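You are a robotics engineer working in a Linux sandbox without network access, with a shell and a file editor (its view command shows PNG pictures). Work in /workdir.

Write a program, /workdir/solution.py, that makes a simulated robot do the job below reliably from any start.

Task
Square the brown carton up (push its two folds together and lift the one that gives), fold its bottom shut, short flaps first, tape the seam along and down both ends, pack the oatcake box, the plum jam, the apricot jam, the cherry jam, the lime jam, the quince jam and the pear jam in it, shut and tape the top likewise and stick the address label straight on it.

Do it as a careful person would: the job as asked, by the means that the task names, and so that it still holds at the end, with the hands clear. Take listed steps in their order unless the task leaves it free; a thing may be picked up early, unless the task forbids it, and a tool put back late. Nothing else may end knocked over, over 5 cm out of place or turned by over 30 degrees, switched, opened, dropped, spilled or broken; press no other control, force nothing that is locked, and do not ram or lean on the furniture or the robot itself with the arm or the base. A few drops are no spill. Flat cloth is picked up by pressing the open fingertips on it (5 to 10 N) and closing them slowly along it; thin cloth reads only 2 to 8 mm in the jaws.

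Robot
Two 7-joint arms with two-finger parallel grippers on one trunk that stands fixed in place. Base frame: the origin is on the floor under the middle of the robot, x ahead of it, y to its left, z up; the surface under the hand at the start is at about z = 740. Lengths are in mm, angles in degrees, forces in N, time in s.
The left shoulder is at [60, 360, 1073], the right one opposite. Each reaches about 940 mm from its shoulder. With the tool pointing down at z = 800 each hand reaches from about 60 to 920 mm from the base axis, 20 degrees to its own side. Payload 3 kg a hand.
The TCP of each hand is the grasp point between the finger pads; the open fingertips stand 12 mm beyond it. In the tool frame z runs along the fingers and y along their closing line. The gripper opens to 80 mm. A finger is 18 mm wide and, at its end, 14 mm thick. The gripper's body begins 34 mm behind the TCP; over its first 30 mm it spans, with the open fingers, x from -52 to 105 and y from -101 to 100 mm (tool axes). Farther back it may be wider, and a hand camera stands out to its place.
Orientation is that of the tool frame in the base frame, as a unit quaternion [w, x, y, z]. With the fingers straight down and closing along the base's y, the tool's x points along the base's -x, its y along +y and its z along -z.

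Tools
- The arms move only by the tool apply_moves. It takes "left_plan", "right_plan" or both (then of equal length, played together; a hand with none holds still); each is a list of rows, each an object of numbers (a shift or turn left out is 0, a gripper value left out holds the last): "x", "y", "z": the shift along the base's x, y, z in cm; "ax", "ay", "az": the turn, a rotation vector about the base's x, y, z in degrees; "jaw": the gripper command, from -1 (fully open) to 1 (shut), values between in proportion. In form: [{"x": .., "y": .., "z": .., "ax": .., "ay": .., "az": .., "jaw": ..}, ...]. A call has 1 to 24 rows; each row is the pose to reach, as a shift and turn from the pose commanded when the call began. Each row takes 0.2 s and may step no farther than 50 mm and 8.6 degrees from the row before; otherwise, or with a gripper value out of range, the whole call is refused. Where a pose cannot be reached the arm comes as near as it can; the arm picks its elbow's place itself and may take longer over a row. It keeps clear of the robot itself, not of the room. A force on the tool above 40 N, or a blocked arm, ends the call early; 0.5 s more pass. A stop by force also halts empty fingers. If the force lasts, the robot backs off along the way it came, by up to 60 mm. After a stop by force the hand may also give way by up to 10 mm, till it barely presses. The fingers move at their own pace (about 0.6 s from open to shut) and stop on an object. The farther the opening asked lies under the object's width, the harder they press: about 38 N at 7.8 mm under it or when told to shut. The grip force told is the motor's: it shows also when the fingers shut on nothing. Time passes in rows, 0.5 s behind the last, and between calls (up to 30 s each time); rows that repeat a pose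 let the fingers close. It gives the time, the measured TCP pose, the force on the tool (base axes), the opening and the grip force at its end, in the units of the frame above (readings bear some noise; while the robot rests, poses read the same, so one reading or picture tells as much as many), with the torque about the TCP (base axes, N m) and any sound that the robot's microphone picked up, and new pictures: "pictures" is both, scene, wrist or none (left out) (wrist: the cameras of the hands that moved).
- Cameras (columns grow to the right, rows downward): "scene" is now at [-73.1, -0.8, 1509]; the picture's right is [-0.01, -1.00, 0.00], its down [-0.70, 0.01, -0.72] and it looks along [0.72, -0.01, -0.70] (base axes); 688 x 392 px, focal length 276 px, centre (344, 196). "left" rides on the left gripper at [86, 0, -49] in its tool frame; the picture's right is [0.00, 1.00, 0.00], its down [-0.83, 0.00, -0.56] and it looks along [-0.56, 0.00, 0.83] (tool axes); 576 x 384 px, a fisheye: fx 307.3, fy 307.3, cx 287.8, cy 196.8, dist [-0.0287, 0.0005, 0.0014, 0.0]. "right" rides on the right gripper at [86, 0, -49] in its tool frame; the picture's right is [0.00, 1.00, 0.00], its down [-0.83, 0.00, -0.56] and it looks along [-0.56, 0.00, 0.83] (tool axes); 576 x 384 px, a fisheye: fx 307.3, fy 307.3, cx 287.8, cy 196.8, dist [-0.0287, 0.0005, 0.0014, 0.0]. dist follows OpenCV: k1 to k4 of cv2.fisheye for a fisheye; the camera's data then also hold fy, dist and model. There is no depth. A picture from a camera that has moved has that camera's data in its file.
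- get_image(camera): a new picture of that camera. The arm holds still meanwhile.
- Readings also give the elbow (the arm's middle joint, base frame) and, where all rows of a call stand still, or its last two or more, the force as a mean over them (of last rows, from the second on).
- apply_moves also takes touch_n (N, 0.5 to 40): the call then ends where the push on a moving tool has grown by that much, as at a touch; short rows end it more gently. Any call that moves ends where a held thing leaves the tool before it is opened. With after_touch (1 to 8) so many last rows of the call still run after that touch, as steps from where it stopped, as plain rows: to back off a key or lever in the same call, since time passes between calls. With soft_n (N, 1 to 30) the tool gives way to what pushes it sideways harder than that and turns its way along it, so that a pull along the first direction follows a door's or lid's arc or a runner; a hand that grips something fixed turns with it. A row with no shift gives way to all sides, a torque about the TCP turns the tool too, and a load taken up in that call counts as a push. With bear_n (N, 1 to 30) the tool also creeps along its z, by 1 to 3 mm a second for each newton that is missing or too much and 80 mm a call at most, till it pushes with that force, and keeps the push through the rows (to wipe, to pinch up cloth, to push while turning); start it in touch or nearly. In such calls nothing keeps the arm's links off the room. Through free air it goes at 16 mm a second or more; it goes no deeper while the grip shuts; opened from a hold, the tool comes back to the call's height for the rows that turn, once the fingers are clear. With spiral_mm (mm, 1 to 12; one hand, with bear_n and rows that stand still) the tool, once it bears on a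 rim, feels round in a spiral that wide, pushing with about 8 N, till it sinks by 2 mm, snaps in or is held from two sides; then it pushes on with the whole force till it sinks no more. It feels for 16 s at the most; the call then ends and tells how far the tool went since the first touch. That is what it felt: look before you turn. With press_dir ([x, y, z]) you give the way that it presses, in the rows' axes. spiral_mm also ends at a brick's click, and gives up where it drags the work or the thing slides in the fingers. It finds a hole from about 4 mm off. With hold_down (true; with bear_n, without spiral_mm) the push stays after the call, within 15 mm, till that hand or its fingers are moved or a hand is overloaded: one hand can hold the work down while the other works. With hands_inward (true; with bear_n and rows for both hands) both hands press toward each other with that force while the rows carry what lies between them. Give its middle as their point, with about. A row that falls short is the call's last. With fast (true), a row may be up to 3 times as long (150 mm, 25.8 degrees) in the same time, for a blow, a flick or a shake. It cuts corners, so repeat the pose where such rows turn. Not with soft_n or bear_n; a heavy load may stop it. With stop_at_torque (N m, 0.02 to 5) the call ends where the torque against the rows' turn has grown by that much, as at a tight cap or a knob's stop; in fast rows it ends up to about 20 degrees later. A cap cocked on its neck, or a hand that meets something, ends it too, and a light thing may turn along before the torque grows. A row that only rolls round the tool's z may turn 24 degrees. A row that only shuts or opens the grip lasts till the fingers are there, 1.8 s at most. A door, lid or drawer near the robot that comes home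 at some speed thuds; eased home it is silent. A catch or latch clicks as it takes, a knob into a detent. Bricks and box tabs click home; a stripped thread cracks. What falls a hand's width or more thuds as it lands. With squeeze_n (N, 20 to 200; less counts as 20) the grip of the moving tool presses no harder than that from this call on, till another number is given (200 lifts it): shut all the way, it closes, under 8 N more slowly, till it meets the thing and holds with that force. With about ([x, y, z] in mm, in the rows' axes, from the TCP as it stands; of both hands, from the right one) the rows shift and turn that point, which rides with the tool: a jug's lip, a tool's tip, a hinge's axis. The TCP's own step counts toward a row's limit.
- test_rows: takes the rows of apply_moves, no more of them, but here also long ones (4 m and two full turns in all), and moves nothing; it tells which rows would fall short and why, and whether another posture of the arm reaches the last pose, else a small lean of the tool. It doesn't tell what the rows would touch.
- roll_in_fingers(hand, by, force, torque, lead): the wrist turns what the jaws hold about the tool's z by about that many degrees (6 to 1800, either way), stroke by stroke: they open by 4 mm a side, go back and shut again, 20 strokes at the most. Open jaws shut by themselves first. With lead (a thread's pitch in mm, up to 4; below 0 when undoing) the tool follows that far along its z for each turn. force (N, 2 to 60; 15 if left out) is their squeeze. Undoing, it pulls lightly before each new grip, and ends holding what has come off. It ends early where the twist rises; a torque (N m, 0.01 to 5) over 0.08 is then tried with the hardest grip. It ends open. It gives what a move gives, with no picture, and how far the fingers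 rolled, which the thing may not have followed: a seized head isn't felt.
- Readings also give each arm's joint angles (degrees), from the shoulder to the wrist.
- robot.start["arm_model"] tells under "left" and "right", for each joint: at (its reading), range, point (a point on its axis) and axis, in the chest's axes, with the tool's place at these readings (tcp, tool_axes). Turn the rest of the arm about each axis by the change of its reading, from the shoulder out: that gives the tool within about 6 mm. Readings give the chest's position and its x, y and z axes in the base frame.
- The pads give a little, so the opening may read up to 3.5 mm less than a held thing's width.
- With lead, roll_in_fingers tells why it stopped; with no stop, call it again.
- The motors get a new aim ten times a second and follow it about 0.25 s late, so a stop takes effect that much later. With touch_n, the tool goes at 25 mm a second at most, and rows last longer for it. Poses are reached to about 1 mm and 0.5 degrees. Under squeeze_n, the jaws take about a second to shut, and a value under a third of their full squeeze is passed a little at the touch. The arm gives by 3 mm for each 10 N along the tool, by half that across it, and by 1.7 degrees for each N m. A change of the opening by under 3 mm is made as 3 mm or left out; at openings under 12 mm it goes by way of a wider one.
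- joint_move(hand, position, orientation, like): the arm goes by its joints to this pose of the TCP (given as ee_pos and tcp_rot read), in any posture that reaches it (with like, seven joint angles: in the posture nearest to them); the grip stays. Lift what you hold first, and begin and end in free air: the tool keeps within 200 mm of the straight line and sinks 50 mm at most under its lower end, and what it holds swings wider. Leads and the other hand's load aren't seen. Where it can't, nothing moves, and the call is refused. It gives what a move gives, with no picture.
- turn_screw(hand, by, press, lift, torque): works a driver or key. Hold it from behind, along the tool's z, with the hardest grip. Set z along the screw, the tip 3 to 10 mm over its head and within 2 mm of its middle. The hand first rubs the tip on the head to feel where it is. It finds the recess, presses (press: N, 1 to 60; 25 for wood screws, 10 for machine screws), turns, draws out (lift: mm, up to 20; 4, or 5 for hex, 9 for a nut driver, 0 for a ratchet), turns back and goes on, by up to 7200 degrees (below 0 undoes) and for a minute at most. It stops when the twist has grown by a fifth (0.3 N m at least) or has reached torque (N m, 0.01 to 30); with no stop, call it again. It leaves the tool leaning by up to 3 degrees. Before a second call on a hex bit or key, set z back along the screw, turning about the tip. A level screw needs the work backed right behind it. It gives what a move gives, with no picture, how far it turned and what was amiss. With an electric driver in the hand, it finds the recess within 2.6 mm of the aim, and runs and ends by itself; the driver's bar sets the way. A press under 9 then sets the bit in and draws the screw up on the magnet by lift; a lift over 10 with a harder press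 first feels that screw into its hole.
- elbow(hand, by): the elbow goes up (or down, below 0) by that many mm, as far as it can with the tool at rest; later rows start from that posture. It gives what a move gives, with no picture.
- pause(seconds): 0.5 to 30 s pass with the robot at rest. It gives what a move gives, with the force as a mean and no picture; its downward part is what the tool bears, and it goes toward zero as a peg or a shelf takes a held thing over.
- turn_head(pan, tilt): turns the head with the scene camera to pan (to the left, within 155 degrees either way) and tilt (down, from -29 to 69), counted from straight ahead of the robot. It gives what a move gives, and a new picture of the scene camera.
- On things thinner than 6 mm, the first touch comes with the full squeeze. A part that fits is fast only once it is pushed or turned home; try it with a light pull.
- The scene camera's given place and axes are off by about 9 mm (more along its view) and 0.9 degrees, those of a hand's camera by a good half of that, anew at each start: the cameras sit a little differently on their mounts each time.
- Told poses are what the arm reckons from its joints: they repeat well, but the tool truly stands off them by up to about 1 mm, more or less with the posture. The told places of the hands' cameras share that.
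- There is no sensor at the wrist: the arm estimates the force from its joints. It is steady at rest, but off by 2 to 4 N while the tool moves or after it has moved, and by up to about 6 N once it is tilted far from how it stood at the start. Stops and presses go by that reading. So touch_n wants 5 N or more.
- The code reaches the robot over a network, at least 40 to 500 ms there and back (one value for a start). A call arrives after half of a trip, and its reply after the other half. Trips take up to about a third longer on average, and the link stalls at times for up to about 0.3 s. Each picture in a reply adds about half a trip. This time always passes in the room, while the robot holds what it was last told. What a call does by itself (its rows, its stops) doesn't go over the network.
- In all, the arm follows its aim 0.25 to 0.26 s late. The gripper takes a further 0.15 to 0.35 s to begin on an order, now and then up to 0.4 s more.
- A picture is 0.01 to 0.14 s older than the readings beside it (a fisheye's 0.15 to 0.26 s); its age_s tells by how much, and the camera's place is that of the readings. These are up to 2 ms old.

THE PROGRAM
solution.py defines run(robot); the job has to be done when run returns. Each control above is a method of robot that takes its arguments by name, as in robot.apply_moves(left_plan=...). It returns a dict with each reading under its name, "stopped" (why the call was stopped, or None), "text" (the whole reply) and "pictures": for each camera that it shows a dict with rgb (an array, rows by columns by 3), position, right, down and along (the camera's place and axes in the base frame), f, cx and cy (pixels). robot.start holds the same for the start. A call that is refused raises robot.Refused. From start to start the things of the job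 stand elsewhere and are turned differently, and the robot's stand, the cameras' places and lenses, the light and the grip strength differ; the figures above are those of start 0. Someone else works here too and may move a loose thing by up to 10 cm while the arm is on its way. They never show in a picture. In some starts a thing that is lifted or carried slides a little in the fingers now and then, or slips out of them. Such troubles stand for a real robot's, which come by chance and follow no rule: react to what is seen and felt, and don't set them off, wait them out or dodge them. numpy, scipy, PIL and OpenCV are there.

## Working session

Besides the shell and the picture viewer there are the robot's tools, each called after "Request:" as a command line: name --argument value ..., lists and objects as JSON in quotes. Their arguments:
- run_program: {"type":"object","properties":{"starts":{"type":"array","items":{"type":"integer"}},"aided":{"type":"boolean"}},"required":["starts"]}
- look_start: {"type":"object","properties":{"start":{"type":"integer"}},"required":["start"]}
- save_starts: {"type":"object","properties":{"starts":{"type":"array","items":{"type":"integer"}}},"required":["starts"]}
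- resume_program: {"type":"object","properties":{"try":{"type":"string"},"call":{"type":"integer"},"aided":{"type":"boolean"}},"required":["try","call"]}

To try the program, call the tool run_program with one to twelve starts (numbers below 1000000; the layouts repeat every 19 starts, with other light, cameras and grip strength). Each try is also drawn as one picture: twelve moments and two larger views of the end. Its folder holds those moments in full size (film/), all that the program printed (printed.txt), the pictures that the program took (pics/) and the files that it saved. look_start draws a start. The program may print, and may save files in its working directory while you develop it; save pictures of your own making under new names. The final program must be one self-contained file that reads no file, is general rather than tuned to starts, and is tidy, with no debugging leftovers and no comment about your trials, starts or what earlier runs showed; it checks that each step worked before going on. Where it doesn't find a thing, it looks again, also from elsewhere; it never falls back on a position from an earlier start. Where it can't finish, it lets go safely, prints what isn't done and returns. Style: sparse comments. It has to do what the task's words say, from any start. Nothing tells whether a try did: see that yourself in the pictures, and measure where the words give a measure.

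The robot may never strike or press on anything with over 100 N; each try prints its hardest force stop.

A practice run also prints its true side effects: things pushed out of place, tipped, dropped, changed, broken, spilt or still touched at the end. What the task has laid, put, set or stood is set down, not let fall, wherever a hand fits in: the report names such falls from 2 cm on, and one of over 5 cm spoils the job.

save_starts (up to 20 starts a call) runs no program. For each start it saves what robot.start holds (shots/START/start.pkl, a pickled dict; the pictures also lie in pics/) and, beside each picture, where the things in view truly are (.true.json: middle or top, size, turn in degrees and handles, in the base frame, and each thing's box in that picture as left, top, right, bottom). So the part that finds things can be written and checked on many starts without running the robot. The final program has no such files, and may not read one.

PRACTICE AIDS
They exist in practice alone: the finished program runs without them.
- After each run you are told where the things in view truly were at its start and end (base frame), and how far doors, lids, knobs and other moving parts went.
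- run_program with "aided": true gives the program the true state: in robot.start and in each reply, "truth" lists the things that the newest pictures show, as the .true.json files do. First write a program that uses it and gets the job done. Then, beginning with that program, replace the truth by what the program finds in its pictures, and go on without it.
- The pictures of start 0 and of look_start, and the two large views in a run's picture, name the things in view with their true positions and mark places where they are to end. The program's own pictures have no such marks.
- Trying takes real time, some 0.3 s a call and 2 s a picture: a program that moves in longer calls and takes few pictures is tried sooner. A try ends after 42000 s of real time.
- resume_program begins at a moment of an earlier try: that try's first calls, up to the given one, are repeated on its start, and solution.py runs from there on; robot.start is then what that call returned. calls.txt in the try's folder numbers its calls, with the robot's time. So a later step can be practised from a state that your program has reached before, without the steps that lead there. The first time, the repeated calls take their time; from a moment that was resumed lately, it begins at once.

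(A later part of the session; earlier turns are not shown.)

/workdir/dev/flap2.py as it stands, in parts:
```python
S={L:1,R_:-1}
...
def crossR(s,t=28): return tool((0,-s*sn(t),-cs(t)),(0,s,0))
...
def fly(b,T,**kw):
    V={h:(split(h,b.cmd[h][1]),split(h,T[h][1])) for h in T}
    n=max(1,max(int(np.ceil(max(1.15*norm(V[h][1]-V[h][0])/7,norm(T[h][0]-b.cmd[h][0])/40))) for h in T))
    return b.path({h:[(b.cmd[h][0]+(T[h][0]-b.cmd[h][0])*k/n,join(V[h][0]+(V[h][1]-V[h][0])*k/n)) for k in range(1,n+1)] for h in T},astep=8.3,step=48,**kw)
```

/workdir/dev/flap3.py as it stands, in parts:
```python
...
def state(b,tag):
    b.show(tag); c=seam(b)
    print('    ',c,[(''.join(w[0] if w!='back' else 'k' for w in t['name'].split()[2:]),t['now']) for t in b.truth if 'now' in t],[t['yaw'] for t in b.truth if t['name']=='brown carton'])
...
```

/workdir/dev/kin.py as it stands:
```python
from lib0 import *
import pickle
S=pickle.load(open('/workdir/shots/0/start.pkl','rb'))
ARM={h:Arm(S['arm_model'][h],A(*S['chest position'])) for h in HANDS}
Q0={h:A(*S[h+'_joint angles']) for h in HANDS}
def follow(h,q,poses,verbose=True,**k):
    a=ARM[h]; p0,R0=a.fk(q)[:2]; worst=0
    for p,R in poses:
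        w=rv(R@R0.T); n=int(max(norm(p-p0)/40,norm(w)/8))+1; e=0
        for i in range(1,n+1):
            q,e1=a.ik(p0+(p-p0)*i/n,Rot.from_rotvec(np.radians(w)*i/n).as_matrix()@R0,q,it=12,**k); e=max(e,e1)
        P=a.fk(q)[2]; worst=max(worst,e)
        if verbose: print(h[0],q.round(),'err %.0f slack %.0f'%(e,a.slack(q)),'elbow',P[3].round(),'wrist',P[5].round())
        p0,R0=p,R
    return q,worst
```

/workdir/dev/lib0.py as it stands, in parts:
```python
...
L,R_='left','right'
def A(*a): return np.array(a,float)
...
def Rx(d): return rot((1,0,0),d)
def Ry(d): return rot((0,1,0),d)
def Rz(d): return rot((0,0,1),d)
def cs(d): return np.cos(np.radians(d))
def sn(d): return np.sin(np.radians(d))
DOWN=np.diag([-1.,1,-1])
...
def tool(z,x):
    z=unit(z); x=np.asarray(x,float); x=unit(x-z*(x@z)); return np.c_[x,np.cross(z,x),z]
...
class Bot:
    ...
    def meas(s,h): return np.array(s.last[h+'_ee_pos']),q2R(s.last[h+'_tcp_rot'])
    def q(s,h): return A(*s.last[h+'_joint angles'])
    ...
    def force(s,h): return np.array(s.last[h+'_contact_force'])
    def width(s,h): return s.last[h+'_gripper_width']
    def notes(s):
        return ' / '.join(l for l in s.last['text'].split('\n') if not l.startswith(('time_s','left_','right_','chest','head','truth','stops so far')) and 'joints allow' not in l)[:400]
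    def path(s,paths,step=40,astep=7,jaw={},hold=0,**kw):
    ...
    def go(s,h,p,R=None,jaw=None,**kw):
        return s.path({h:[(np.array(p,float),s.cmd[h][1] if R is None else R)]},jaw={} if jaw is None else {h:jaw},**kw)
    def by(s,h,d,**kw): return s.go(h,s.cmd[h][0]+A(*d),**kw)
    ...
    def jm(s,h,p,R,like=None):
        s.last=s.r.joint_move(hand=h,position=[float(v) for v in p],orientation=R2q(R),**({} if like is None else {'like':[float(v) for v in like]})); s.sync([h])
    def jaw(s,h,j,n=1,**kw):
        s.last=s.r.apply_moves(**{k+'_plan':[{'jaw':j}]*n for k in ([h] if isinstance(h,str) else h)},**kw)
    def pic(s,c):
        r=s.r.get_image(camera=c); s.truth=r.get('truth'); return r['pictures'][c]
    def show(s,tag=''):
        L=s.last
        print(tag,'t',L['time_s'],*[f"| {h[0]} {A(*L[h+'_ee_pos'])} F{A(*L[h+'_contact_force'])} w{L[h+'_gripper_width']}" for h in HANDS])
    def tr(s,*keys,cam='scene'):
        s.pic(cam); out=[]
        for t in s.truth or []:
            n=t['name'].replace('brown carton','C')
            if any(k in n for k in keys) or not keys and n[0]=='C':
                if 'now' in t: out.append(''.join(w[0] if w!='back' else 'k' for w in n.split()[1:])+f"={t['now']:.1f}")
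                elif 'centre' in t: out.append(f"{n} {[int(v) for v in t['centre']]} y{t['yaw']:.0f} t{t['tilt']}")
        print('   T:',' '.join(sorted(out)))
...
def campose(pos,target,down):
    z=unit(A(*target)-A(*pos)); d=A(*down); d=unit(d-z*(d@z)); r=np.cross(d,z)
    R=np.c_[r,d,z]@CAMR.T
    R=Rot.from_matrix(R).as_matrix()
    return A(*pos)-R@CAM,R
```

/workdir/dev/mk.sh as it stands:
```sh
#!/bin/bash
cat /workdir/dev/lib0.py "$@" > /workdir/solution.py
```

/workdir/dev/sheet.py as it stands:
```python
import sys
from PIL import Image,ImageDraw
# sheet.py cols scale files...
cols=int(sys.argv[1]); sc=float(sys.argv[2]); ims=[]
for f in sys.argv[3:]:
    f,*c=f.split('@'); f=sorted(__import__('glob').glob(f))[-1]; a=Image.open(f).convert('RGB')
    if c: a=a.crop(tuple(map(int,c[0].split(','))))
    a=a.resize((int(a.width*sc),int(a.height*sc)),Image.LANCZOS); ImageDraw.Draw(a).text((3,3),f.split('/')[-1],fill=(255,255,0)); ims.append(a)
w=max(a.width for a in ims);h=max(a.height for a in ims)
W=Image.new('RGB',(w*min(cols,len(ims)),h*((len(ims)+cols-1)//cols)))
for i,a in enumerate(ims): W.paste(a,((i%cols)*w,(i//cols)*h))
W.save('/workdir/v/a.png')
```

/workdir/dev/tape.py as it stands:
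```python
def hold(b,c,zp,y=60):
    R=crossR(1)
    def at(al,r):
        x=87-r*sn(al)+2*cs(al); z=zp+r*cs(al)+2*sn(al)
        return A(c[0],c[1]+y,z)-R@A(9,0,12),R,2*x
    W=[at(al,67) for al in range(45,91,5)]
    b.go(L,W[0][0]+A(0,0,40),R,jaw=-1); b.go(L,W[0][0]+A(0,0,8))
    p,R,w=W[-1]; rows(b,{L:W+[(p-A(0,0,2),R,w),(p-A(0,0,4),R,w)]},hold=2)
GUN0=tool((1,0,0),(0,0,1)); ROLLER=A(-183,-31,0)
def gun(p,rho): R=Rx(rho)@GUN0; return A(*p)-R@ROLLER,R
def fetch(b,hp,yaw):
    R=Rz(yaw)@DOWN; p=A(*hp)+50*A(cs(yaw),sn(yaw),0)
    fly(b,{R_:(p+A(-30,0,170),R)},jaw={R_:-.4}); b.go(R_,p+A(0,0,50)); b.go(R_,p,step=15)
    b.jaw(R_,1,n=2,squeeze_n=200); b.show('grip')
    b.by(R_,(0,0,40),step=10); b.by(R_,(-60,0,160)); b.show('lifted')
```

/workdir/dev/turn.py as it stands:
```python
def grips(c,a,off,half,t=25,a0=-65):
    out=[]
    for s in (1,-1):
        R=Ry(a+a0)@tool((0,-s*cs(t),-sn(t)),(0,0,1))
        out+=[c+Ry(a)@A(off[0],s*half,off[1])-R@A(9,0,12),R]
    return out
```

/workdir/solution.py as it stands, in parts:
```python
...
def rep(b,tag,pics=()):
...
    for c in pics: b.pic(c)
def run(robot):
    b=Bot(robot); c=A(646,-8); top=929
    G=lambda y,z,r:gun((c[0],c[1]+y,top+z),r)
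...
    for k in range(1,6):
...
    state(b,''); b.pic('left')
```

View /workdir/v/a.png

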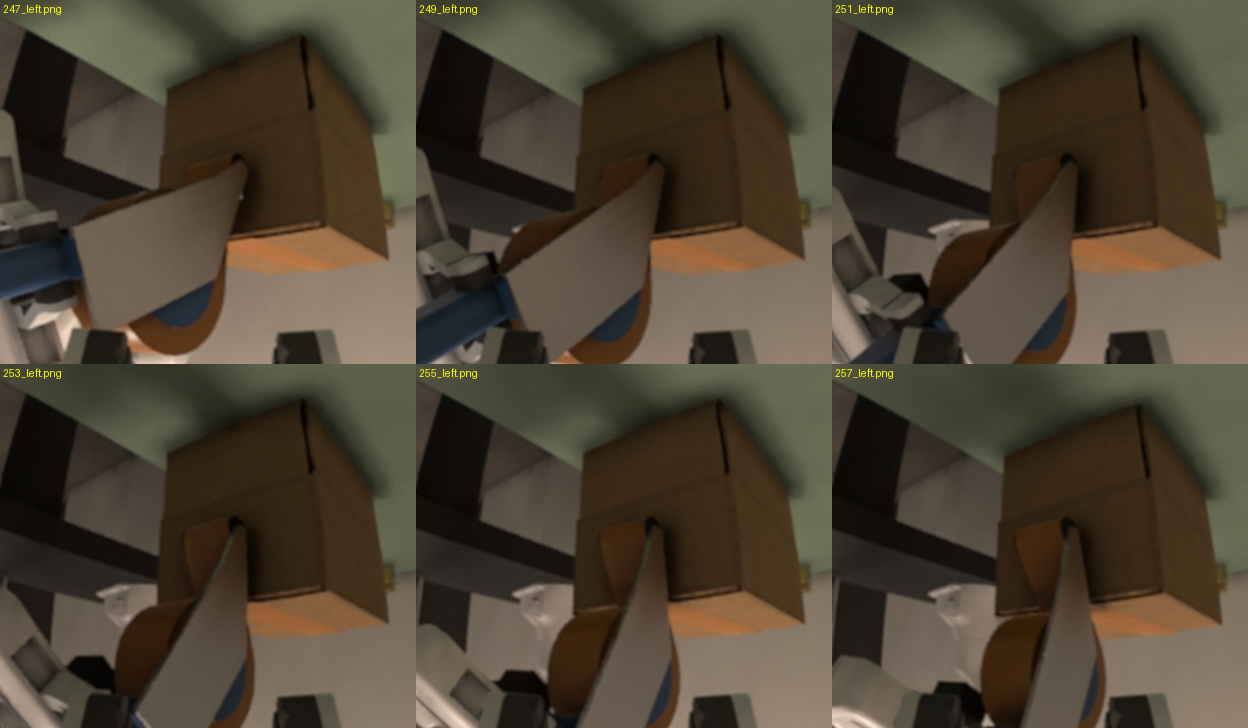

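```bash
cd /workdir; cat > dev/e1.py <<'E'
def rep(b,tag,pics=()):
    p,R=b.meas(R_); print(tag,'roller',p+R@ROLLER,'F',b.force(R_),'T',b.last['right_wrist_torque'][0],'w',b.width(R_),'L',b.force(L),b.notes())
    for c in pics: b.pic(c)
def run(robot):
    b=Bot(robot); c=A(646,-8); top=929
    G=lambda y,z,r:gun((c[0],c[1]+y,top+z),r)
    b.path({L:[(A(630,260,1080),crossR(1,20)),(A(600,400,1230),crossR(1,10))]},jaw={L:-1}); b.show('left')
    b.go(R_,*G(30,11,-25),step=8,astep=4); rep(b,30)
    b.go(R_,*G(100,10,-66),step=8,astep=4,hold=2); rep(b,100)
    print(b.q(R_),b.last['right_elbow'])
    R=crossR(1,10); p=A(c[0],c[1]+10,top)-R@A(9,0,12)
    b.go(L,A(646,10,1230),R); print(b.q(L),b.last['left_elbow'])
    b.go(L,p+A(0,0,20)); b.go(L,p-A(0,0,3),step=5,hold=2); rep(b,'held',['scene']); print(b.q(L),b.last['left_elbow'])
    b.go(R_,*G(122,10,-66),step=8,astep=4,hold=2); rep(b,122)
    b.path({R_:[G(124+12*sn(a),12*cs(a),-66) for a in (20,45,70,90)]},step=4,hold=2); rep(b,'round')
    for k in range(1,6):
        b.go(R_,*G(134-1.5*k,-11*k,-66),step=4,hold=2); rep(b,k)
    state(b,''); b.pic('left')
E
dev/mk.sh dev/turn.py dev/flap.py dev/flap2.py dev/flap3.py dev/tape.py dev/e1.py
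```

```text
(no output)
```

Request:
resume_program --try "046_start0" --call 174 --aided true

```text
start 0: the program ran to its end; ended at 305 s after 7 calls; force stops 1, the hardest at 53 N; side effects: parcel gun is still touched; picture: runs/050_start0/film.png
truly, at the start (base frame, mm): oatcake box middle [719.0, 250.0, 770.0], turned 57.0 degrees; brown carton inside top [675.0, 70.0, 828.0], turned -90.0 degrees; plum jam middle [765.0, 368.0, 772.0], turned 77.0 degrees; apricot jam middle [563.0, 234.0, 772.0], turned 22.0 degrees; cherry jam middle [625.0, 432.0, 772.0], turned -41.0 degrees; lime jam middle [599.0, -341.0, 772.0], turned 100.0 degrees; quince jam middle [593.0, -466.0, 772.0], turned -20.0 degrees; pear jam middle [690.0, -287.0, 772.0], turned -75.0 degrees; address label middle [845.0, 295.0, 815.0], turned -90.0 degrees; brown carton back bottom flap middle [626.0, -100.0, 752.0], turned to 0.0 degrees (shut 90.0, open 0.0); brown carton back wall middle [720.0, -100.0, 752.0], turned to 178.0 degrees (shut 90.0, open 0.0); brown carton back top flap middle [814.0, -100.0, 752.0], turned to 0.0 degrees (shut 90.0, open 0.0); blue tape gun middle [834.0, -371.0, 769.0], turned 10.0 degrees; brown carton left bottom flap middle [630.0, 105.0, 749.0], turned to 0.0 degrees (shut 90.0, open 0.0); brown carton left wall middle [720.0, 105.0, 749.0], turned to 2.0 degrees (shut 90.0, open 0.0); brown carton front bottom flap middle [626.0, 70.0, 742.0], turned to 0.0 degrees (shut 90.0, open 0.0)
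truly, at the end (base frame, mm): brown carton middle [559.0, -8.0, 876.0], turned -90.0 degrees; oatcake box middle [730.0, 480.0, 770.0], turned 90.0 degrees; brown carton inside top [646.0, -8.0, 921.0], turned -90.0 degrees; plum jam middle [765.0, 368.0, 772.0], turned 77.0 degrees; apricot jam middle [570.0, 350.0, 772.0], turned -69.0 degrees; cherry jam middle [625.0, 432.0, 772.0], turned -41.0 degrees; pear jam middle [660.0, -519.0, 772.0], turned 15.0 degrees; address label middle [845.0, 295.0, 815.0], turned -90.0 degrees; blue tape gun middle [643.0, 200.0, 1039.0], turned -90.0 degrees; brown carton back bottom flap middle [690.0, -8.0, 927.0], turned to 90.3 degrees (shut 90.0, open 0.0); brown carton front bottom flap middle [602.0, -8.0, 927.0], turned to 90.3 degrees (shut 90.0, open 0.0); brown carton left bottom flap middle [646.0, 70.0, 923.0], turned to 90.0 degrees (shut 90.0, open 0.0); brown carton back wall middle [733.0, -8.0, 876.0], turned to 90.1 degrees (shut 90.0, open 0.0); brown carton left wall middle [646.0, 114.0, 876.0], turned to 89.9 degrees (shut 90.0, open 0.0); brown carton right wall middle [646.0, -130.0, 876.0], turned to 89.9 degrees (shut 90.0, open 0.0); brown carton back top flap middle [732.0, -8.0, 783.0], turned to 0.6 degrees (shut 90.0, open 0.0)
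truly, parts that move: brown carton back bottom flap turns from 90 (shut) to 0 (open) degrees: 0 at the start, 0 to 90.3 on the way, 90.3 at the end; brown carton back wall turns from 90 (shut) to 0 (open) degrees: 178 at the start, 90.1 to 178 on the way, 90.1 at the end; brown carton back top flap turns from 90 (shut) to 0 (open) degrees: 0 at the start, 0 to 0.6 on the way, 0.6 at the end; brown carton left bottom flap turns from 90 (shut) to 0 (open) degrees: 0 at the start, 0 to 90 on the way, 90 at the end; brown carton left wall turns from 90 (shut) to 0 (open) degrees: 2 at the start, 2 to 89.9 on the way, 89.9 at the end; brown carton front bottom flap turns from 90 (shut) to 0 (open) degrees: 0 at the start, 0 to 90.3 on the way, 90.3 at the end; brown carton right wall turns from 90 (shut) to 0 (open) degrees: 89.9 at the start, 89.9 to 89.9 on the way, 89.9 at the end; brown carton left top flap turns from 90 (shut) to 0 (open) degrees: 0 at the start, 0 to 0 on the way, 0 at the end
left t 289.0 | l [ 599.4  400.6 1230.7] F[ 1.5  2.  -2. ] w80.0 | r [ 645.9  -74.2 1118.6] F[-1.3 -3.5  3.6] w22.1
  note: heard: rip, rip
30 roller [647.2  15.4 942.7] F [-0.8 -3.1  7.5] T -0.68 w 22.1 L [ 1.3  2.  -1.8] heard: rip, rip
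  note: heard: rip, rip
  note: heard: rip
100 roller [646.2  89.5 940.1] F [-0.9 -2.2 -0.5] T -0.46 w 22.1 L [ 1.3  1.7 -1.3] heard: rip
[  71.5   50.1  -26.1   74.4  -95.5   50.  -117.1] [186.1, -97.1, 1218.9]
[ -4.7  29.2  49.   65.9 -13.9  87.7 -50.8] [265.9, 314.1, 1322.7]
  note: stopped in row 7 (left hand): the force on the tool passed its limit at 53 N (the readings are from after the stop); the commanded pose is now the measured one
STOP t 304.8 | l [ 646.1   -2.3 1013.6] F[-0.8  1.7  0.1] w80.0 | r [ 645.4  246.8 1039.8] F[-1.6 -1.5  0.1] w22.1
   T: C [559, -8, 876] y-90 t90 fbf=90.3 ftf=0.8 kbf=90.3 kw=90.1 lbf=90.0 lw=89.9 rw=89.9
```

```bash
cd /workdir; tail -8 runs/050_start0/calls.txt; cat > dev/e1.py <<'E'
def rep(b,tag,pics=()):
    p,R=b.meas(R_); print(tag,'roller',p+R@ROLLER,'F',b.force(R_),'T',b.last['right_wrist_torque'][0],'w',b.width(R_),'L',b.force(L),b.notes())
    for c in pics: b.pic(c)
def run(robot):
    b=Bot(robot); c=A(646,-8); top=929
    G=lambda y,z,r:gun((c[0],c[1]+y,top+z),r)
    b.go(R_,*G(118,10,-66),step=8,astep=4,hold=2); rep(b,118)
    R=crossR(1,10); p=A(c[0],c[1]-45,top)-R@A(9,0,12)
    b.go(L,p+A(0,0,200),R)
    b.go(L,p+A(0,0,20),step=25); b.go(L,p-A(0,0,3),step=5,hold=2); rep(b,'held',['scene']); print(b.q(L),b.last['left_elbow'])
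    b.go(R_,*G(122,10,-66),step=8,astep=4,hold=2); rep(b,122)
    b.path({R_:[G(124+12*sn(a),12*cs(a),-66) for a in (20,45,70,90)]},step=4,hold=2); rep(b,'round')
    for k in range(1,6):
        b.go(R_,*G(134-1.5*k,-11*k,-66),step=4,hold=2); rep(b,k)
    state(b,''); b.pic('left')
E
dev/mk.sh dev/turn.py dev/flap.py dev/flap2.py dev/flap3.py dev/tape.py dev/e1.py
```

```text
174 286.0 s get_image
175 289.0 s apply_moves
176 293.5 s apply_moves
177 298.1 s apply_moves
178 300.0 s apply_moves
179 302.7 s apply_moves
180 304.8 s apply_moves
181 305.0 s get_image
```

Request:
resume_program --try "050_start0" --call 179 --aided true

```text
start 0: the program ran to its end; ended at 323 s after 14 calls; force stops 0; side effects: parcel back bottom is still touched; parcel front bottom is still touched; parcel gun is still touched; picture: runs/051_start0/film.png
truly, at the start (base frame, mm): oatcake box middle [719.0, 250.0, 770.0], turned 57.0 degrees; brown carton inside top [675.0, 70.0, 828.0], turned -90.0 degrees; plum jam middle [765.0, 368.0, 772.0], turned 77.0 degrees; apricot jam middle [563.0, 234.0, 772.0], turned 22.0 degrees; cherry jam middle [625.0, 432.0, 772.0], turned -41.0 degrees; lime jam middle [599.0, -341.0, 772.0], turned 100.0 degrees; quince jam middle [593.0, -466.0, 772.0], turned -20.0 degrees; pear jam middle [690.0, -287.0, 772.0], turned -75.0 degrees; address label middle [845.0, 295.0, 815.0], turned -90.0 degrees; brown carton back bottom flap middle [626.0, -100.0, 752.0], turned to 0.0 degrees (shut 90.0, open 0.0); brown carton back wall middle [720.0, -100.0, 752.0], turned to 178.0 degrees (shut 90.0, open 0.0); brown carton back top flap middle [814.0, -100.0, 752.0], turned to 0.0 degrees (shut 90.0, open 0.0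); blue tape gun middle [834.0, -371.0, 769.0], turned 10.0 degrees; brown carton left bottom flap middle [630.0, 105.0, 749.0], turned to 0.0 degrees (shut 90.0, open 0.0); brown carton left wall middle [720.0, 105.0, 749.0], turned to 2.0 degrees (shut 90.0, open 0.0); brown carton front bottom flap middle [626.0, 70.0, 742.0], turned to 0.0 degrees (shut 90.0, open 0.0)
truly, at the end (base frame, mm): oatcake box middle [730.0, 480.0, 770.0], turned 90.0 degrees; brown carton inside top [646.0, -12.0, 921.0], turned -91.0 degrees; plum jam middle [765.0, 368.0, 772.0], turned 77.0 degrees; cherry jam middle [625.0, 432.0, 772.0], turned -41.0 degrees; lime jam middle [599.0, -341.0, 772.0], turned 100.0 degrees; quince jam middle [593.0, -466.0, 772.0], turned -20.0 degrees; pear jam middle [660.0, -519.0, 772.0], turned 15.0 degrees; address label middle [845.0, 295.0, 815.0], turned -90.0 degrees; brown carton back bottom flap middle [689.0, -13.0, 927.0], turned to 90.2 degrees (shut 90.0, open 0.0); brown carton front bottom flap middle [602.0, -12.0, 927.0], turned to 90.2 degrees (shut 90.0, open 0.0); blue tape gun middle [642.0, 229.0, 974.0], turned -90.0 degrees; brown carton back wall middle [733.0, -14.0, 876.0], turned to 90.1 degrees (shut 90.0, open 0.0); brown carton left wall middle [647.0, 109.0, 876.0], turned to 89.9 degrees (shut 90.0, open 0.0); brown carton left top flap middle [647.0, 109.0, 787.0], turned to 0.0 degrees (shut 90.0, open 0.0); label feeder middle [871.0, 295.0, 777.0], turned -90.0 degrees
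truly, parts that move: brown carton back bottom flap turns from 90 (shut) to 0 (open) degrees: 0 at the start, 0 to 90.3 on the way, 90.2 at the end; brown carton back wall turns from 90 (shut) to 0 (open) degrees: 178 at the start, 90.1 to 178 on the way, 90.1 at the end; brown carton back top flap turns from 90 (shut) to 0 (open) degrees: 0 at the start, 0 to 0 on the way, 0 at the end; brown carton left bottom flap turns from 90 (shut) to 0 (open) degrees: 0 at the start, 0 to 90 on the way, 90 at the end; brown carton left wall turns from 90 (shut) to 0 (open) degrees: 2 at the start, 2 to 89.9 on the way, 89.9 at the end; brown carton front bottom flap turns from 90 (shut) to 0 (open) degrees: 0 at the start, 0 to 90.3 on the way, 90.2 at the end; brown carton right wall turns from 90 (shut) to 0 (open) degrees: 89.9 at the start, 89.9 to 89.9 on the way, 89.9 at the end; brown carton left top flap turns from 90 (shut) to 0 (open) degrees: 0 at the start, 0 to 0 on the way, 0 at the end
  note: heard: rip
118 roller [645.9 110.1 939.9] F [-0.1 -1.8  2.9] T -0.87 w 22.1 L [ 1.6  1.9 -0.2] heard: rip
held roller [646.1 109.3 940.1] F [-0.4 -3.2  2.1] T -1.03 w 22.1 L [0.5 0.4 4.4] 
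[  1.2  43.3  42.   88.3 -23.9  53.2 -43. ] [320.0, 298.9, 1260.9]
122 roller [645.7 113.6 939.8] F [-0.4 -1.8  3.7] T -0.96 w 22.1 L [0.  1.3 5.2] 
round roller [646.6 129.2 926.8] F [-1.5 -2.2 -4.6] T 0.23 w 22.1 L [-0.4  1.5  5.4] 
1 roller [645.5 127.4 916.3] F [-0.4  0.1 -2.3] T 0.53 w 22.1 L [-0.1  0.7  5.2] 
  note: heard: rip
2 roller [646.1 126.1 905.5] F [-1.   1.2 -3.9] T 0.49 w 22.1 L [ 0.4 -1.2  5.1] heard: rip
3 roller [645.2 125.8 893.3] F [-1.3  2.6 -3.4] T 0.55 w 22.1 L [ 0.1 -1.8  4.9] 
  note: heard: rip
4 roller [644.8 125.2 882.4] F [-1.2  4.5 -3.5] T 0.6 w 22.1 L [-0.1 -2.3  4.9] heard: rip
5 roller [644.7 123.6 870.8] F [-1.   3.2 -4.3] T 0.64 w 22.1 L [-0.2 -2.4  5. ] 
 t 322.7 | l [645.4 -62.1 942.2] F[-0.2 -2.4  5. ] w80.0 | r [644.9 275.7 977.2] F[-1.   3.2 -4.3] w22.1
     [646. -12.] [('kbf', 90.2), ('fbf', 90.2), ('rw', 89.9), ('kw', 90.1), ('lbf', 90.0), ('lw', 89.9)] [-91.0]
```

```bash
cd /workdir; tail -4 runs/051_start0/calls.txt; python3 dev/sheet.py 2 1.3 'runs/051_start0/pics/*left.png' 'runs/051_start0/pics/*scene.png@100,0,588,392'
```

```text
190 321.0 s apply_moves
191 322.7 s apply_moves
192 322.9 s get_image
193 323.1 s get_image
```

View /workdir/v/a.png

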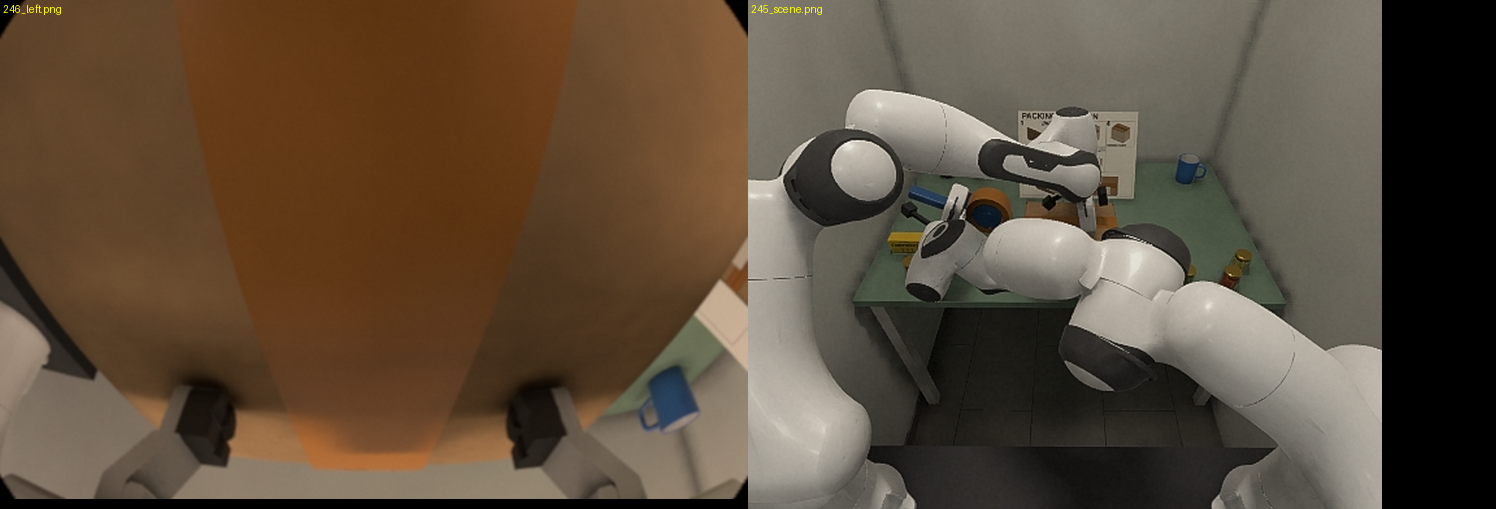

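```bash
cd /workdir; cat > dev/e1.py <<'E'
def rep(b,tag,pics=()):
    p,R=b.meas(R_); print(tag,'roller',p+R@ROLLER,'F',b.force(R_),'T',b.last['right_wrist_torque'][0],'w',b.width(R_),'L',b.force(L),b.notes())
    for c in pics: b.pic(c)
def run(robot):
    b=Bot(robot); c=A(646,-8); top=929
    G=lambda y,z,r:gun((c[0],c[1]+y,top+z),r)
    for r in (-58,-50,-44,-38,-32):
        b.go(R_,*G(129,-57,r),astep=3,hold=2); rep(b,r)
    b.go(R_,*G(145,-57,-32),step=4,hold=2); rep(b,145)
    b.go(R_,*G(170,-57,-45),step=8,hold=2); rep(b,170,['scene'])
    b.go(R_,*G(200,-57,-45),step=8,hold=2); rep(b,200,['scene'])
    b.by(L,(0,0,120)); b.go(L,A(640,0,1230)); b.go(L,A(600,430,1250))
    b.go(R_,*G(170,100,-30)); b.go(R_,*G(-250,100,0)); rep(b,'away')
    fly(b,{L:campose((700,300,1000),(646,116,900),(0,0,1))}); b.pic('left'); state(b,'')
E
dev/mk.sh dev/turn.py dev/flap.py dev/flap2.py dev/flap3.py dev/tape.py dev/e1.py
```

```text
(no output)
```

Request:
resume_program --try "051_start0" --call 193 --aided true

```text
start 0: the program ran to its end; ended at 353 s after 18 calls; force stops 0; side effects: parcel gun is still touched; picture: runs/052_start0/film.png
truly, at the start (base frame, mm): oatcake box middle [719.0, 250.0, 770.0], turned 57.0 degrees; brown carton inside top [675.0, 70.0, 828.0], turned -90.0 degrees; plum jam middle [765.0, 368.0, 772.0], turned 77.0 degrees; apricot jam middle [563.0, 234.0, 772.0], turned 22.0 degrees; cherry jam middle [625.0, 432.0, 772.0], turned -41.0 degrees; lime jam middle [599.0, -341.0, 772.0], turned 100.0 degrees; quince jam middle [593.0, -466.0, 772.0], turned -20.0 degrees; pear jam middle [690.0, -287.0, 772.0], turned -75.0 degrees; address label middle [845.0, 295.0, 815.0], turned -90.0 degrees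; brown carton back bottom flap middle [626.0, -100.0, 752.0], turned to 0.0 degrees (shut 90.0, open 0.0); brown carton back wall middle [720.0, -100.0, 752.0], turned to 178.0 degrees (shut 90.0, open 0.0); brown carton back top flap middle [814.0, -100.0, 752.0], turned to 0.0 degrees (shut 90.0, open 0.0); blue tape gun middle [834.0, -371.0, 769.0], turned 10.0 degrees; brown carton left bottom flap middle [630.0, 105.0, 749.0], turned to 0.0 degrees (shut 90.0, open 0.0); brown carton left wall middle [720.0, 105.0, 749.0], turned to 2.0 degrees (shut 90.0, open 0.0); brown carton front bottom flap middle [626.0, 70.0, 742.0], turned to 0.0 degrees (shut 90.0, open 0.0)
truly, at the end (base frame, mm): brown carton middle [560.0, -17.0, 876.0], turned -92.0 degrees; oatcake box middle [730.0, 480.0, 770.0], turned 90.0 degrees; brown carton inside top [646.0, -19.0, 921.0], turned -92.0 degrees; plum jam middle [765.0, 368.0, 772.0], turned 77.0 degrees; apricot jam middle [570.0, 350.0, 772.0], turned -69.0 degrees; cherry jam middle [625.0, 432.0, 772.0], turned -41.0 degrees; lime jam middle [599.0, -341.0, 772.0], turned 100.0 degrees; quince jam middle [593.0, -466.0, 772.0], turned -20.0 degrees; pear jam middle [660.0, -519.0, 772.0], turned 15.0 degrees; address label middle [845.0, 295.0, 815.0], turned -90.0 degrees; blue tape gun middle [645.0, -309.0, 1168.0], turned -129.0 degrees; brown carton left wall middle [650.0, 102.0, 876.0], turned to 89.9 degrees (shut 90.0, open 0.0); brown carton left bottom flap middle [649.0, 59.0, 923.0], turned to 89.9 degrees (shut 90.0, open 0.0); brown carton left top flap middle [650.0, 102.0, 787.0], turned to 0.0 degrees (shut 90.0, open 0.0); brown carton back bottom flap middle [690.0, -21.0, 927.0], turned to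 90.2 degrees (shut 90.0, open 0.0); brown carton front bottom flap middle [603.0, -18.0, 927.0], turned to 90.2 degrees (shut 90.0, open 0.0)
truly, parts that move: brown carton back bottom flap turns from 90 (shut) to 0 (open) degrees: 0 at the start, 0 to 90.3 on the way, 90.2 at the end; brown carton back wall turns from 90 (shut) to 0 (open) degrees: 178 at the start, 90.1 to 178 on the way, 90.1 at the end; brown carton back top flap turns from 90 (shut) to 0 (open) degrees: 0 at the start, 0 to 0.9 on the way, 0.9 at the end; brown carton left bottom flap turns from 90 (shut) to 0 (open) degrees: 0 at the start, 0 to 90 on the way, 89.9 at the end; brown carton left wall turns from 90 (shut) to 0 (open) degrees: 2 at the start, 2 to 89.9 on the way, 89.9 at the end; brown carton front bottom flap turns from 90 (shut) to 0 (open) degrees: 0 at the start, 0 to 90.3 on the way, 90.2 at the end; brown carton left top flap turns from 90 (shut) to 0 (open) degrees: 0 at the start, 0 to 0 on the way, 0 at the end; brown carton front top flap turns from 90 (shut) to 0 (open) degrees: 0.9 at the start, 0.5 to 0.9 on the way, 0.5 at the end
-58 roller [646.9 121.8 870.9] F [-0.6  4.4 -4.8] T 0.7 w 22.1 L [-0.4 -2.   5. ] 
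-50 roller [647.5 120.7 871.4] F [-1.8  2.3 -5.2] T 0.68 w 22.1 L [-0.4 -2.1  4.9] 
-44 roller [646.9 120.2 871.3] F [-0.8  3.3 -5.3] T 0.53 w 22.1 L [-0.5 -1.8  4.9] 
  note: heard: snap
-38 roller [647.2 121.1 872.4] F [-0.4  4.6 -4.7] T 0.81 w 22.1 L [-0.4 -2.3  4.9] heard: snap
-32 roller [646.9 119.6 874.1] F [-0.3  4.  -1.6] T 0.43 w 22.1 L [-0.9 -2.6  5. ] 
145 roller [647.6 130.9 872.8] F [-1.  -3.6 -4.6] T 0.18 w 22.1 L [-0.8 -1.2  5.1] 
170 roller [647.2 156.7 873.7] F [-2.  -2.1 -4.5] T 0.18 w 22.1 L [-0.6 -0.7  5.1] 
200 roller [647.2 186.8 872.7] F [-1.8 -2.7 -3.9] T 0.11 w 22.1 L [-0.5 -0.8  5.1] 
away roller [ 647.1 -263.3 1027.6] F [-0.5 -2.2 -4.7] T -0.08 w 22.1 L [ 1.4  2.2 -0.8] 
 t 352.8 | l [672.4 207.9 995.4] F[ 0.6  2.1 -4.4] w80.0 | r [ 647.2 -291.5 1211.4] F[-1.2 -2.5 -4. ] w22.1
     [646. -19.] [('lw', 89.9), ('lbf', 89.9), ('ltf', 0.0), ('kbf', 90.2), ('fbf', 90.2)] [-92.0]
```

```bash
cd /workdir; tail -4 runs/052_start0/calls.txt; python3 dev/sheet.py 2 1.3 'runs/052_start0/pics/*left.png' 'runs/052_start0/pics/*scene.png@100,0,588,392'
```

```text
208 349.5 s apply_moves
209 352.8 s apply_moves
210 352.9 s get_image
211 353.2 s get_image
```

View /workdir/v/a.png

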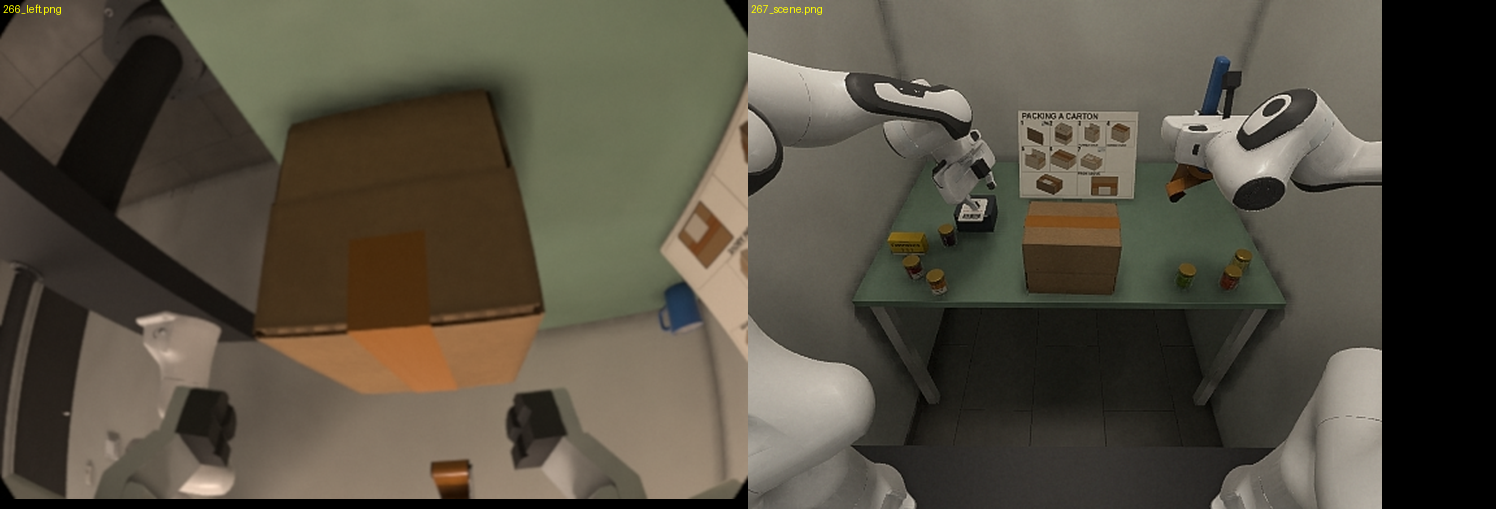

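```bash
cd /workdir/dev; cat > flip.py <<'E'
def flipgrip(c,a,half,t,sg=1):
    # a: 0 = cameras down, 180 = cameras up; t: pitch of the tool in its own frame (+ = wrist toward the camera's side)
    out=[]
    for s in (1,-1):
        R=Ry(sg*(a-180))@tool((0,-s*cs(t),-sn(t)),(0,0,1))
        k=9*np.sign(t)
        out+=[c+Ry(sg*(a-180))@A(0,s*half,k)-R@A(k,0,12),R]
    return out
E
cat > t1.py <<'E'
from kin import *
exec(open('flip.py').read()); exec(open('flap2.py').read())
for sg in (1,-1):
  for h,i in ((L,0),(R_,2)):
    print('sg',sg,h)
    P=[]
    for a,z,t in ((180,805,20),(180,920,15),(135,920,5),(90,920,0),(45,920,-5),(0,920,-10),(0,864,-12)):
        g=flipgrip(A(644,-9,z),a,118,t,sg); P.append((g[i],g[i+1]))
    q,_=follow(h,Q0[h],[(A(640,S[h]*250,1000),DOWN),(A(640,S[h]*200,950),Rx(-S[h]*45)@Rz(-S[h]*90)@DOWN)],verbose=False)
    follow(h,q,P)
E
python3 t1.py
```

```text
sg 1 left
l [ -5.  45.  14. 106.  79.  62.  33.] err 0 slack 54 elbow [ 341.  365. 1239.] wrist [596. 293. 950.]
l [ -8.  32.  16. 112.  80.  68.  39.] err 0 slack 62 elbow [ 297.  371. 1298.] wrist [ 588.  305. 1043.]
l [-13.  36.  19. 112.  87.  74. -13.] err 0 slack 62 elbow [ 310.  390. 1281.] wrist [ 584.  320. 1008.]
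l [-14.  40.  20. 109.  84.  78. -57.] err 0 slack 59 elbow [ 321.  397. 1266.] wrist [596. 328. 994.]
l [-14.  40.  21. 107.  79.  77. -99.] err 0 slack 59 elbow [ 321.  396. 1266.] wrist [ 606.  327. 1004.]
l [ -14.   35.   22.  111.   80.   70. -143.] err 0 slack 63 elbow [ 306.  391. 1286.] wrist [ 591.  314. 1027.]
l [ -13.   42.   21.  109.   79.   67. -146.] err 0 slack 57 elbow [ 328.  391. 1257.] wrist [595. 310. 981.]
sg 1 right
r [ -6.  45.  13. 107.  78.  63.  33.] err 0 slack 54 elbow [ 340. -371. 1241.] wrist [ 597. -311.  950.]
r [ -9.  32.  15. 112.  79.  70.  39.] err 0 slack 62 elbow [ 295. -376. 1299.] wrist [ 589. -323. 1043.]
r [-14.  36.  18. 113.  86.  76. -12.] err 0 slack 61 elbow [ 308. -395. 1282.] wrist [ 583. -338. 1007.]
r [-15.  40.  19. 109.  83.  80. -57.] err 0 slack 59 elbow [ 319. -403. 1267.] wrist [ 596. -346.  994.]
r [-15.  40.  20. 107.  78.  79. -99.] err 0 slack 59 elbow [ 319. -403. 1267.] wrist [ 605. -345. 1004.]
r [ -16.   35.   21.  111.   79.   71. -143.] err 0 slack 63 elbow [ 304. -397. 1287.] wrist [ 591. -332. 1027.]
r [ -14.   41.   20.  109.   77.   68. -146.] err 0 slack 58 elbow [ 326. -398. 1259.] wrist [ 595. -328.  981.]
sg -1 left
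l [ -5.  45.  14. 106.  79.  62.  33.] err 0 slack 54 elbow [ 341.  365. 1239.] wrist [596. 293. 950.]
l [ -8.  32.  16. 112.  80.  68.  39.] err 0 slack 62 elbow [ 297.  371. 1298.] wrist [ 588.  305. 1043.]
l [-10.  39.  16. 107.  81.  80.  81.] err 0 slack 38 elbow [ 321.  384. 1268.] wrist [ 606.  327. 1005.]
l [ -0.  37.   4. 111.  93.  86. 117.] err 29 slack 2 elbow [ 314.  356. 1278.] wrist [587. 329. 997.]
l [-61.  71.  80. 120. 103.  11. 117.] err 221 slack 2 elbow [ 279.  585. 1161.] wrist [ 553.  322. 1059.]
l [-48.  97.  83.  93. 162. -31.  93.] err 111 slack 2 elbow [ 331.  536. 1025.] wrist [653. 318. 971.]
l [-46.  97.  78.  90. 162. -31.  90.] err 76 slack 2 elbow [ 335.  527. 1018.] wrist [655. 316. 932.]
sg -1 right
r [ -6.  45.  13. 107.  78.  63.  33.] err 0 slack 54 elbow [ 340. -371. 1241.] wrist [ 597. -311.  950.]
r [ -9.  32.  15. 112.  79.  70.  39.] err 0 slack 62 elbow [ 295. -376. 1299.] wrist [ 589. -323. 1043.]
r [-11.  39.  15. 107.  80.  81.  81.] err 0 slack 38 elbow [ 319. -389. 1269.] wrist [ 606. -345. 1005.]
r [  2.  36.  -1. 112.  93.  90. 117.] err 28 slack 2 elbow [ 314. -352. 1278.] wrist [ 587. -346.  996.]
r [-60.  97. 101. 110. 104. -31.  91.] err 248 slack 2 elbow [ 287. -594. 1050.] wrist [ 595. -364. 1128.]
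r [-50.  97.  83.  94. 162. -31.  93.] err 114 slack 2 elbow [ 324. -547. 1024.] wrist [ 649. -334.  970.]
r [-48.  97.  78.  92. 162. -31.  90.] err 81 slack 2 elbow [ 328. -539. 1018.] wrist [ 650. -332.  930.]
```

```bash
cd /workdir; cat >> dev/flip.py <<'E'
def putgun(b,hp,yaw):
    R=Rz(yaw)@DOWN; p=A(*hp)+50*A(cs(yaw),sn(yaw),0)
    b.jm(R_,p+A(-60,0,200),R,like=(7,20,4,100,0,60,12)); b.go(R_,p+A(0,0,50)); b.go(R_,p+A(0,0,12),step=15); b.go(R_,p,step=3,hold=2); b.show('down')
    b.jaw(R_,-.4); b.by(R_,(0,0,50),step=20); b.by(R_,(-80,0,150))
def flip(b,c,to):
    def G(c,a,half,t):
        g=flipgrip(A(*c),a,half,t); return {L:(g[0],g[1]),R_:(g[2],g[3])}
    def run(P,**kw): b.path({h:[p[h] for p in P] for h in S},**kw)
    x,y=c
    fly(b,G((x,y,1040),180,200,25),jaw={L:-.8,R_:-.8})
    run([G((x,y,1040),a,200,t) for a,t in ((135,10),(90,0),(45,-6),(0,-12))])
    run([G((x,y,960),0,145,-12),G((x,y,864),0,140,-12)],step=30); b.show('around')
    run([G((x,y,864),0,126,-12)],step=5); b.show('near')
    run([G((x,y,864),0,115,-12)],step=3,hold=2); b.show('grip')
    run([G((x,y,920),0,115,-12)],step=12); b.show('up')
    run([G((x,y,920),a,115,t) for a,t in ((20,-6),(40,-.01),(60,-.01),(90,-.01))],astep=6); b.show('90'); b.tr()
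    run([G((*to,920),a,115,t) for a,t in ((120,.01),(140,.01),(160,8),(180,18))],astep=6); b.show('180'); b.tr()
    run([G((*to,820),180,115,20)],step=20); run([G((*to,805),180,115,20)],step=4,hold=2); b.show('down')
    run([G((*to,805),180,135,20)],step=4); run([G((*to,830),180,160,20),G((*to,1000),180,200,30)]); state(b,'off')
E
cat > dev/e1.py <<'E'
def run(robot):
    b=Bot(robot)
    putgun(b,(745,-404,769),10); b.tr('gun')
    b.by(L,(0,40,80))
    flip(b,(646,-19),(644,-9))
E
dev/mk.sh dev/turn.py dev/flap.py dev/flap2.py dev/flap3.py dev/tape.py dev/flip.py dev/e1.py
```

```text
(no output)
```

Request:
resume_program --try "052_start0" --call 211 --aided true

```text
start 0: the program ran to its end; ended at 409 s after 26 calls; force stops 0; side effects: none; picture: runs/053_start0/film.png
truly, at the start (base frame, mm): oatcake box middle [719.0, 250.0, 770.0], turned 57.0 degrees; brown carton inside top [675.0, 70.0, 828.0], turned -90.0 degrees; plum jam middle [765.0, 368.0, 772.0], turned 77.0 degrees; apricot jam middle [563.0, 234.0, 772.0], turned 22.0 degrees; cherry jam middle [625.0, 432.0, 772.0], turned -41.0 degrees; lime jam middle [599.0, -341.0, 772.0], turned 100.0 degrees; quince jam middle [593.0, -466.0, 772.0], turned -20.0 degrees; pear jam middle [690.0, -287.0, 772.0], turned -75.0 degrees; address label middle [845.0, 295.0, 815.0], turned -90.0 degrees; brown carton back bottom flap middle [626.0, -100.0, 752.0], turned to 0.0 degrees (shut 90.0, open 0.0); brown carton back wall middle [720.0, -100.0, 752.0], turned to 178.0 degrees (shut 90.0, open 0.0); brown carton back top flap middle [814.0, -100.0, 752.0], turned to 0.0 degrees (shut 90.0, open 0.0); blue tape gun middle [834.0, -371.0, 769.0], turned 10.0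 degrees; brown carton left bottom flap middle [630.0, 105.0, 749.0], turned to 0.0 degrees (shut 90.0, open 0.0); brown carton left wall middle [720.0, 105.0, 749.0], turned to 2.0 degrees (shut 90.0, open 0.0); brown carton front bottom flap middle [626.0, 70.0, 742.0], turned to 0.0 degrees (shut 90.0, open 0.0)
truly, at the end (base frame, mm): brown carton middle [727.0, -10.0, 792.0], turned -90.0 degrees; oatcake box middle [730.0, 480.0, 770.0], turned 90.0 degrees; brown carton inside top [640.0, -10.0, 748.0], turned -90.0 degrees; plum jam middle [765.0, 368.0, 772.0], turned 77.0 degrees; apricot jam middle [570.0, 350.0, 772.0], turned -69.0 degrees; cherry jam middle [625.0, 432.0, 772.0], turned -41.0 degrees; lime jam middle [599.0, -341.0, 772.0], turned 100.0 degrees; quince jam middle [593.0, -466.0, 772.0], turned -20.0 degrees; pear jam middle [660.0, -519.0, 772.0], turned 15.0 degrees; address label middle [845.0, 295.0, 815.0], turned -90.0 degrees; brown carton right top flap middle [640.0, -131.0, 882.0], turned to 1.1 degrees (shut 90.0, open 0.0); brown carton left top flap middle [640.0, 111.0, 882.0], turned to 1.1 degrees (shut 90.0, open 0.0); brown carton right wall middle [639.0, -131.0, 792.0], turned to 90.0 degrees (shut 90.0, open 0.0); brown carton left wall middle [640.0, 112.0, 792.0], turned to 90.0 degrees (shut 90.0, open 0.0); brown carton front top flap middle [727.0, -10.0, 886.0], turned to 0.2 degrees (shut 90.0, open 0.0); brown carton back top flap middle [554.0, -9.0, 886.0], turned to 1.0 degrees (shut 90.0, open 0.0)
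truly, parts that move: brown carton back bottom flap turns from 90 (shut) to 0 (open) degrees: 0 at the start, 0 to 90.2 on the way, 90.1 at the end; brown carton back wall turns from 90 (shut) to 0 (open) degrees: 178 at the start, 90 to 178 on the way, 90 at the end; brown carton back top flap turns from 90 (shut) to 0 (open) degrees: 0 at the start, 0 to 1 on the way, 1 at the end; brown carton left bottom flap turns from 90 (shut) to 0 (open) degrees: 0 at the start, 0 to 89.9 on the way, 89.9 at the end; brown carton left wall turns from 90 (shut) to 0 (open) degrees: 2 at the start, 2 to 90 on the way, 90 at the end; brown carton front bottom flap turns from 90 (shut) to 0 (open) degrees: 0 at the start, 0 to 90.2 on the way, 90.1 at the end; brown carton left top flap turns from 90 (shut) to 0 (open) degrees: 0 at the start, 0 to 5 on the way, 1.1 at the end; brown carton front top flap turns from 90 (shut) to 0 (open) degrees: 0.5 at the start, 0.2 to 0.5 on the way, 0.2 at the end
down t 363.7 | l [671.9 207.9 995.7] F[ 1.3  2.1 -3.1] w80.0 | r [ 794.  -395.7  768.7] F[ 0.1 -1.5 -4.5] w22.1
   T: blue tape gun [834, -370, 769] y10 t0
around t 387.6 | l [646.4 133.8 866.1] F[ 3.2  1.2 -3.2] w72.0 | r [ 646.  -172.5  866.6] F[ 0.4 -0.5 -1.1] w72.0
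near t 388.9 | l [646.1 119.9 866.5] F[ 2.7 -0.2 -4.7] w72.0 | r [ 646.1 -159.2  866.3] F[ 0.2 -0.4 -0.7] w72.0
grip t 390.8 | l [647.1 116.8 866.5] F[-2.  15.2 -3.5] w72.3 | r [ 649.3 -158.2  866.3] F[  2.8 -14.3   0.2] w72.6
up t 392.5 | l [647.2 117.1 921.1] F[-1.4 16.3 -4. ] w72.3 | r [ 649.1 -158.1  921.8] F[  3.6 -12.7  -2.6] w72.6
90 t 396.5 | l [648.6 115.9 919.4] F[ 2.4 15.1 -1. ] w72.3 | r [ 647.6 -156.2  916.8] F[  0.8 -16.2  -5.7] w72.6
   T: C [662, -19, 1004] y-90 t179 lbf=89.9 ltf=0.0 lw=90.0 rbf=89.9 rtf=-0.1 rw=89.9
  note: heard: thud
180 t 401.1 | l [644.8 118.2 923.7] F[ 3.5  1.4 -2. ] w72.0 | r [ 644.1 -137.6  924.3] F[ 1.4 -0.8  0. ] w72.0
   T: C [727, -11, 792] y-90 t90 fbf=90.2 ftf=0.2 ktf=1.0 kw=90.0 ltf=4.5 lw=90.0 rtf=6.7
down t 405.0 | l [645.8 128.3 807.4] F[ 3.3 15.7 -2.3] w72.0 | r [ 646.  -147.7  808.6] F[  0.  -13.9  -0.4] w72.0
off t 408.5 | l [ 644.4  205.8 1006.6] F[ 2.6  0.7 -2.9] w72.0 | r [ 643.8 -223.7 1007.7] F[-0.1  0.5 -2.2] w72.0
     [640. -10.] [('rtf', 1.1), ('ltf', 1.1), ('lw', 90.0), ('ftf', 0.2), ('ktf', 1.0), ('kw', 90.0)] [-90.0]
```

```bash
cd /workdir; tail -2 runs/053_start0/calls.txt; python3 dev/sheet.py 2 1.3 $(ls runs/053_start0/pics/*scene.png | sed 's/$/@100,40,588,300/' | tail -4)
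```

```text
236 408.5 s apply_moves
237 408.7 s get_image
```

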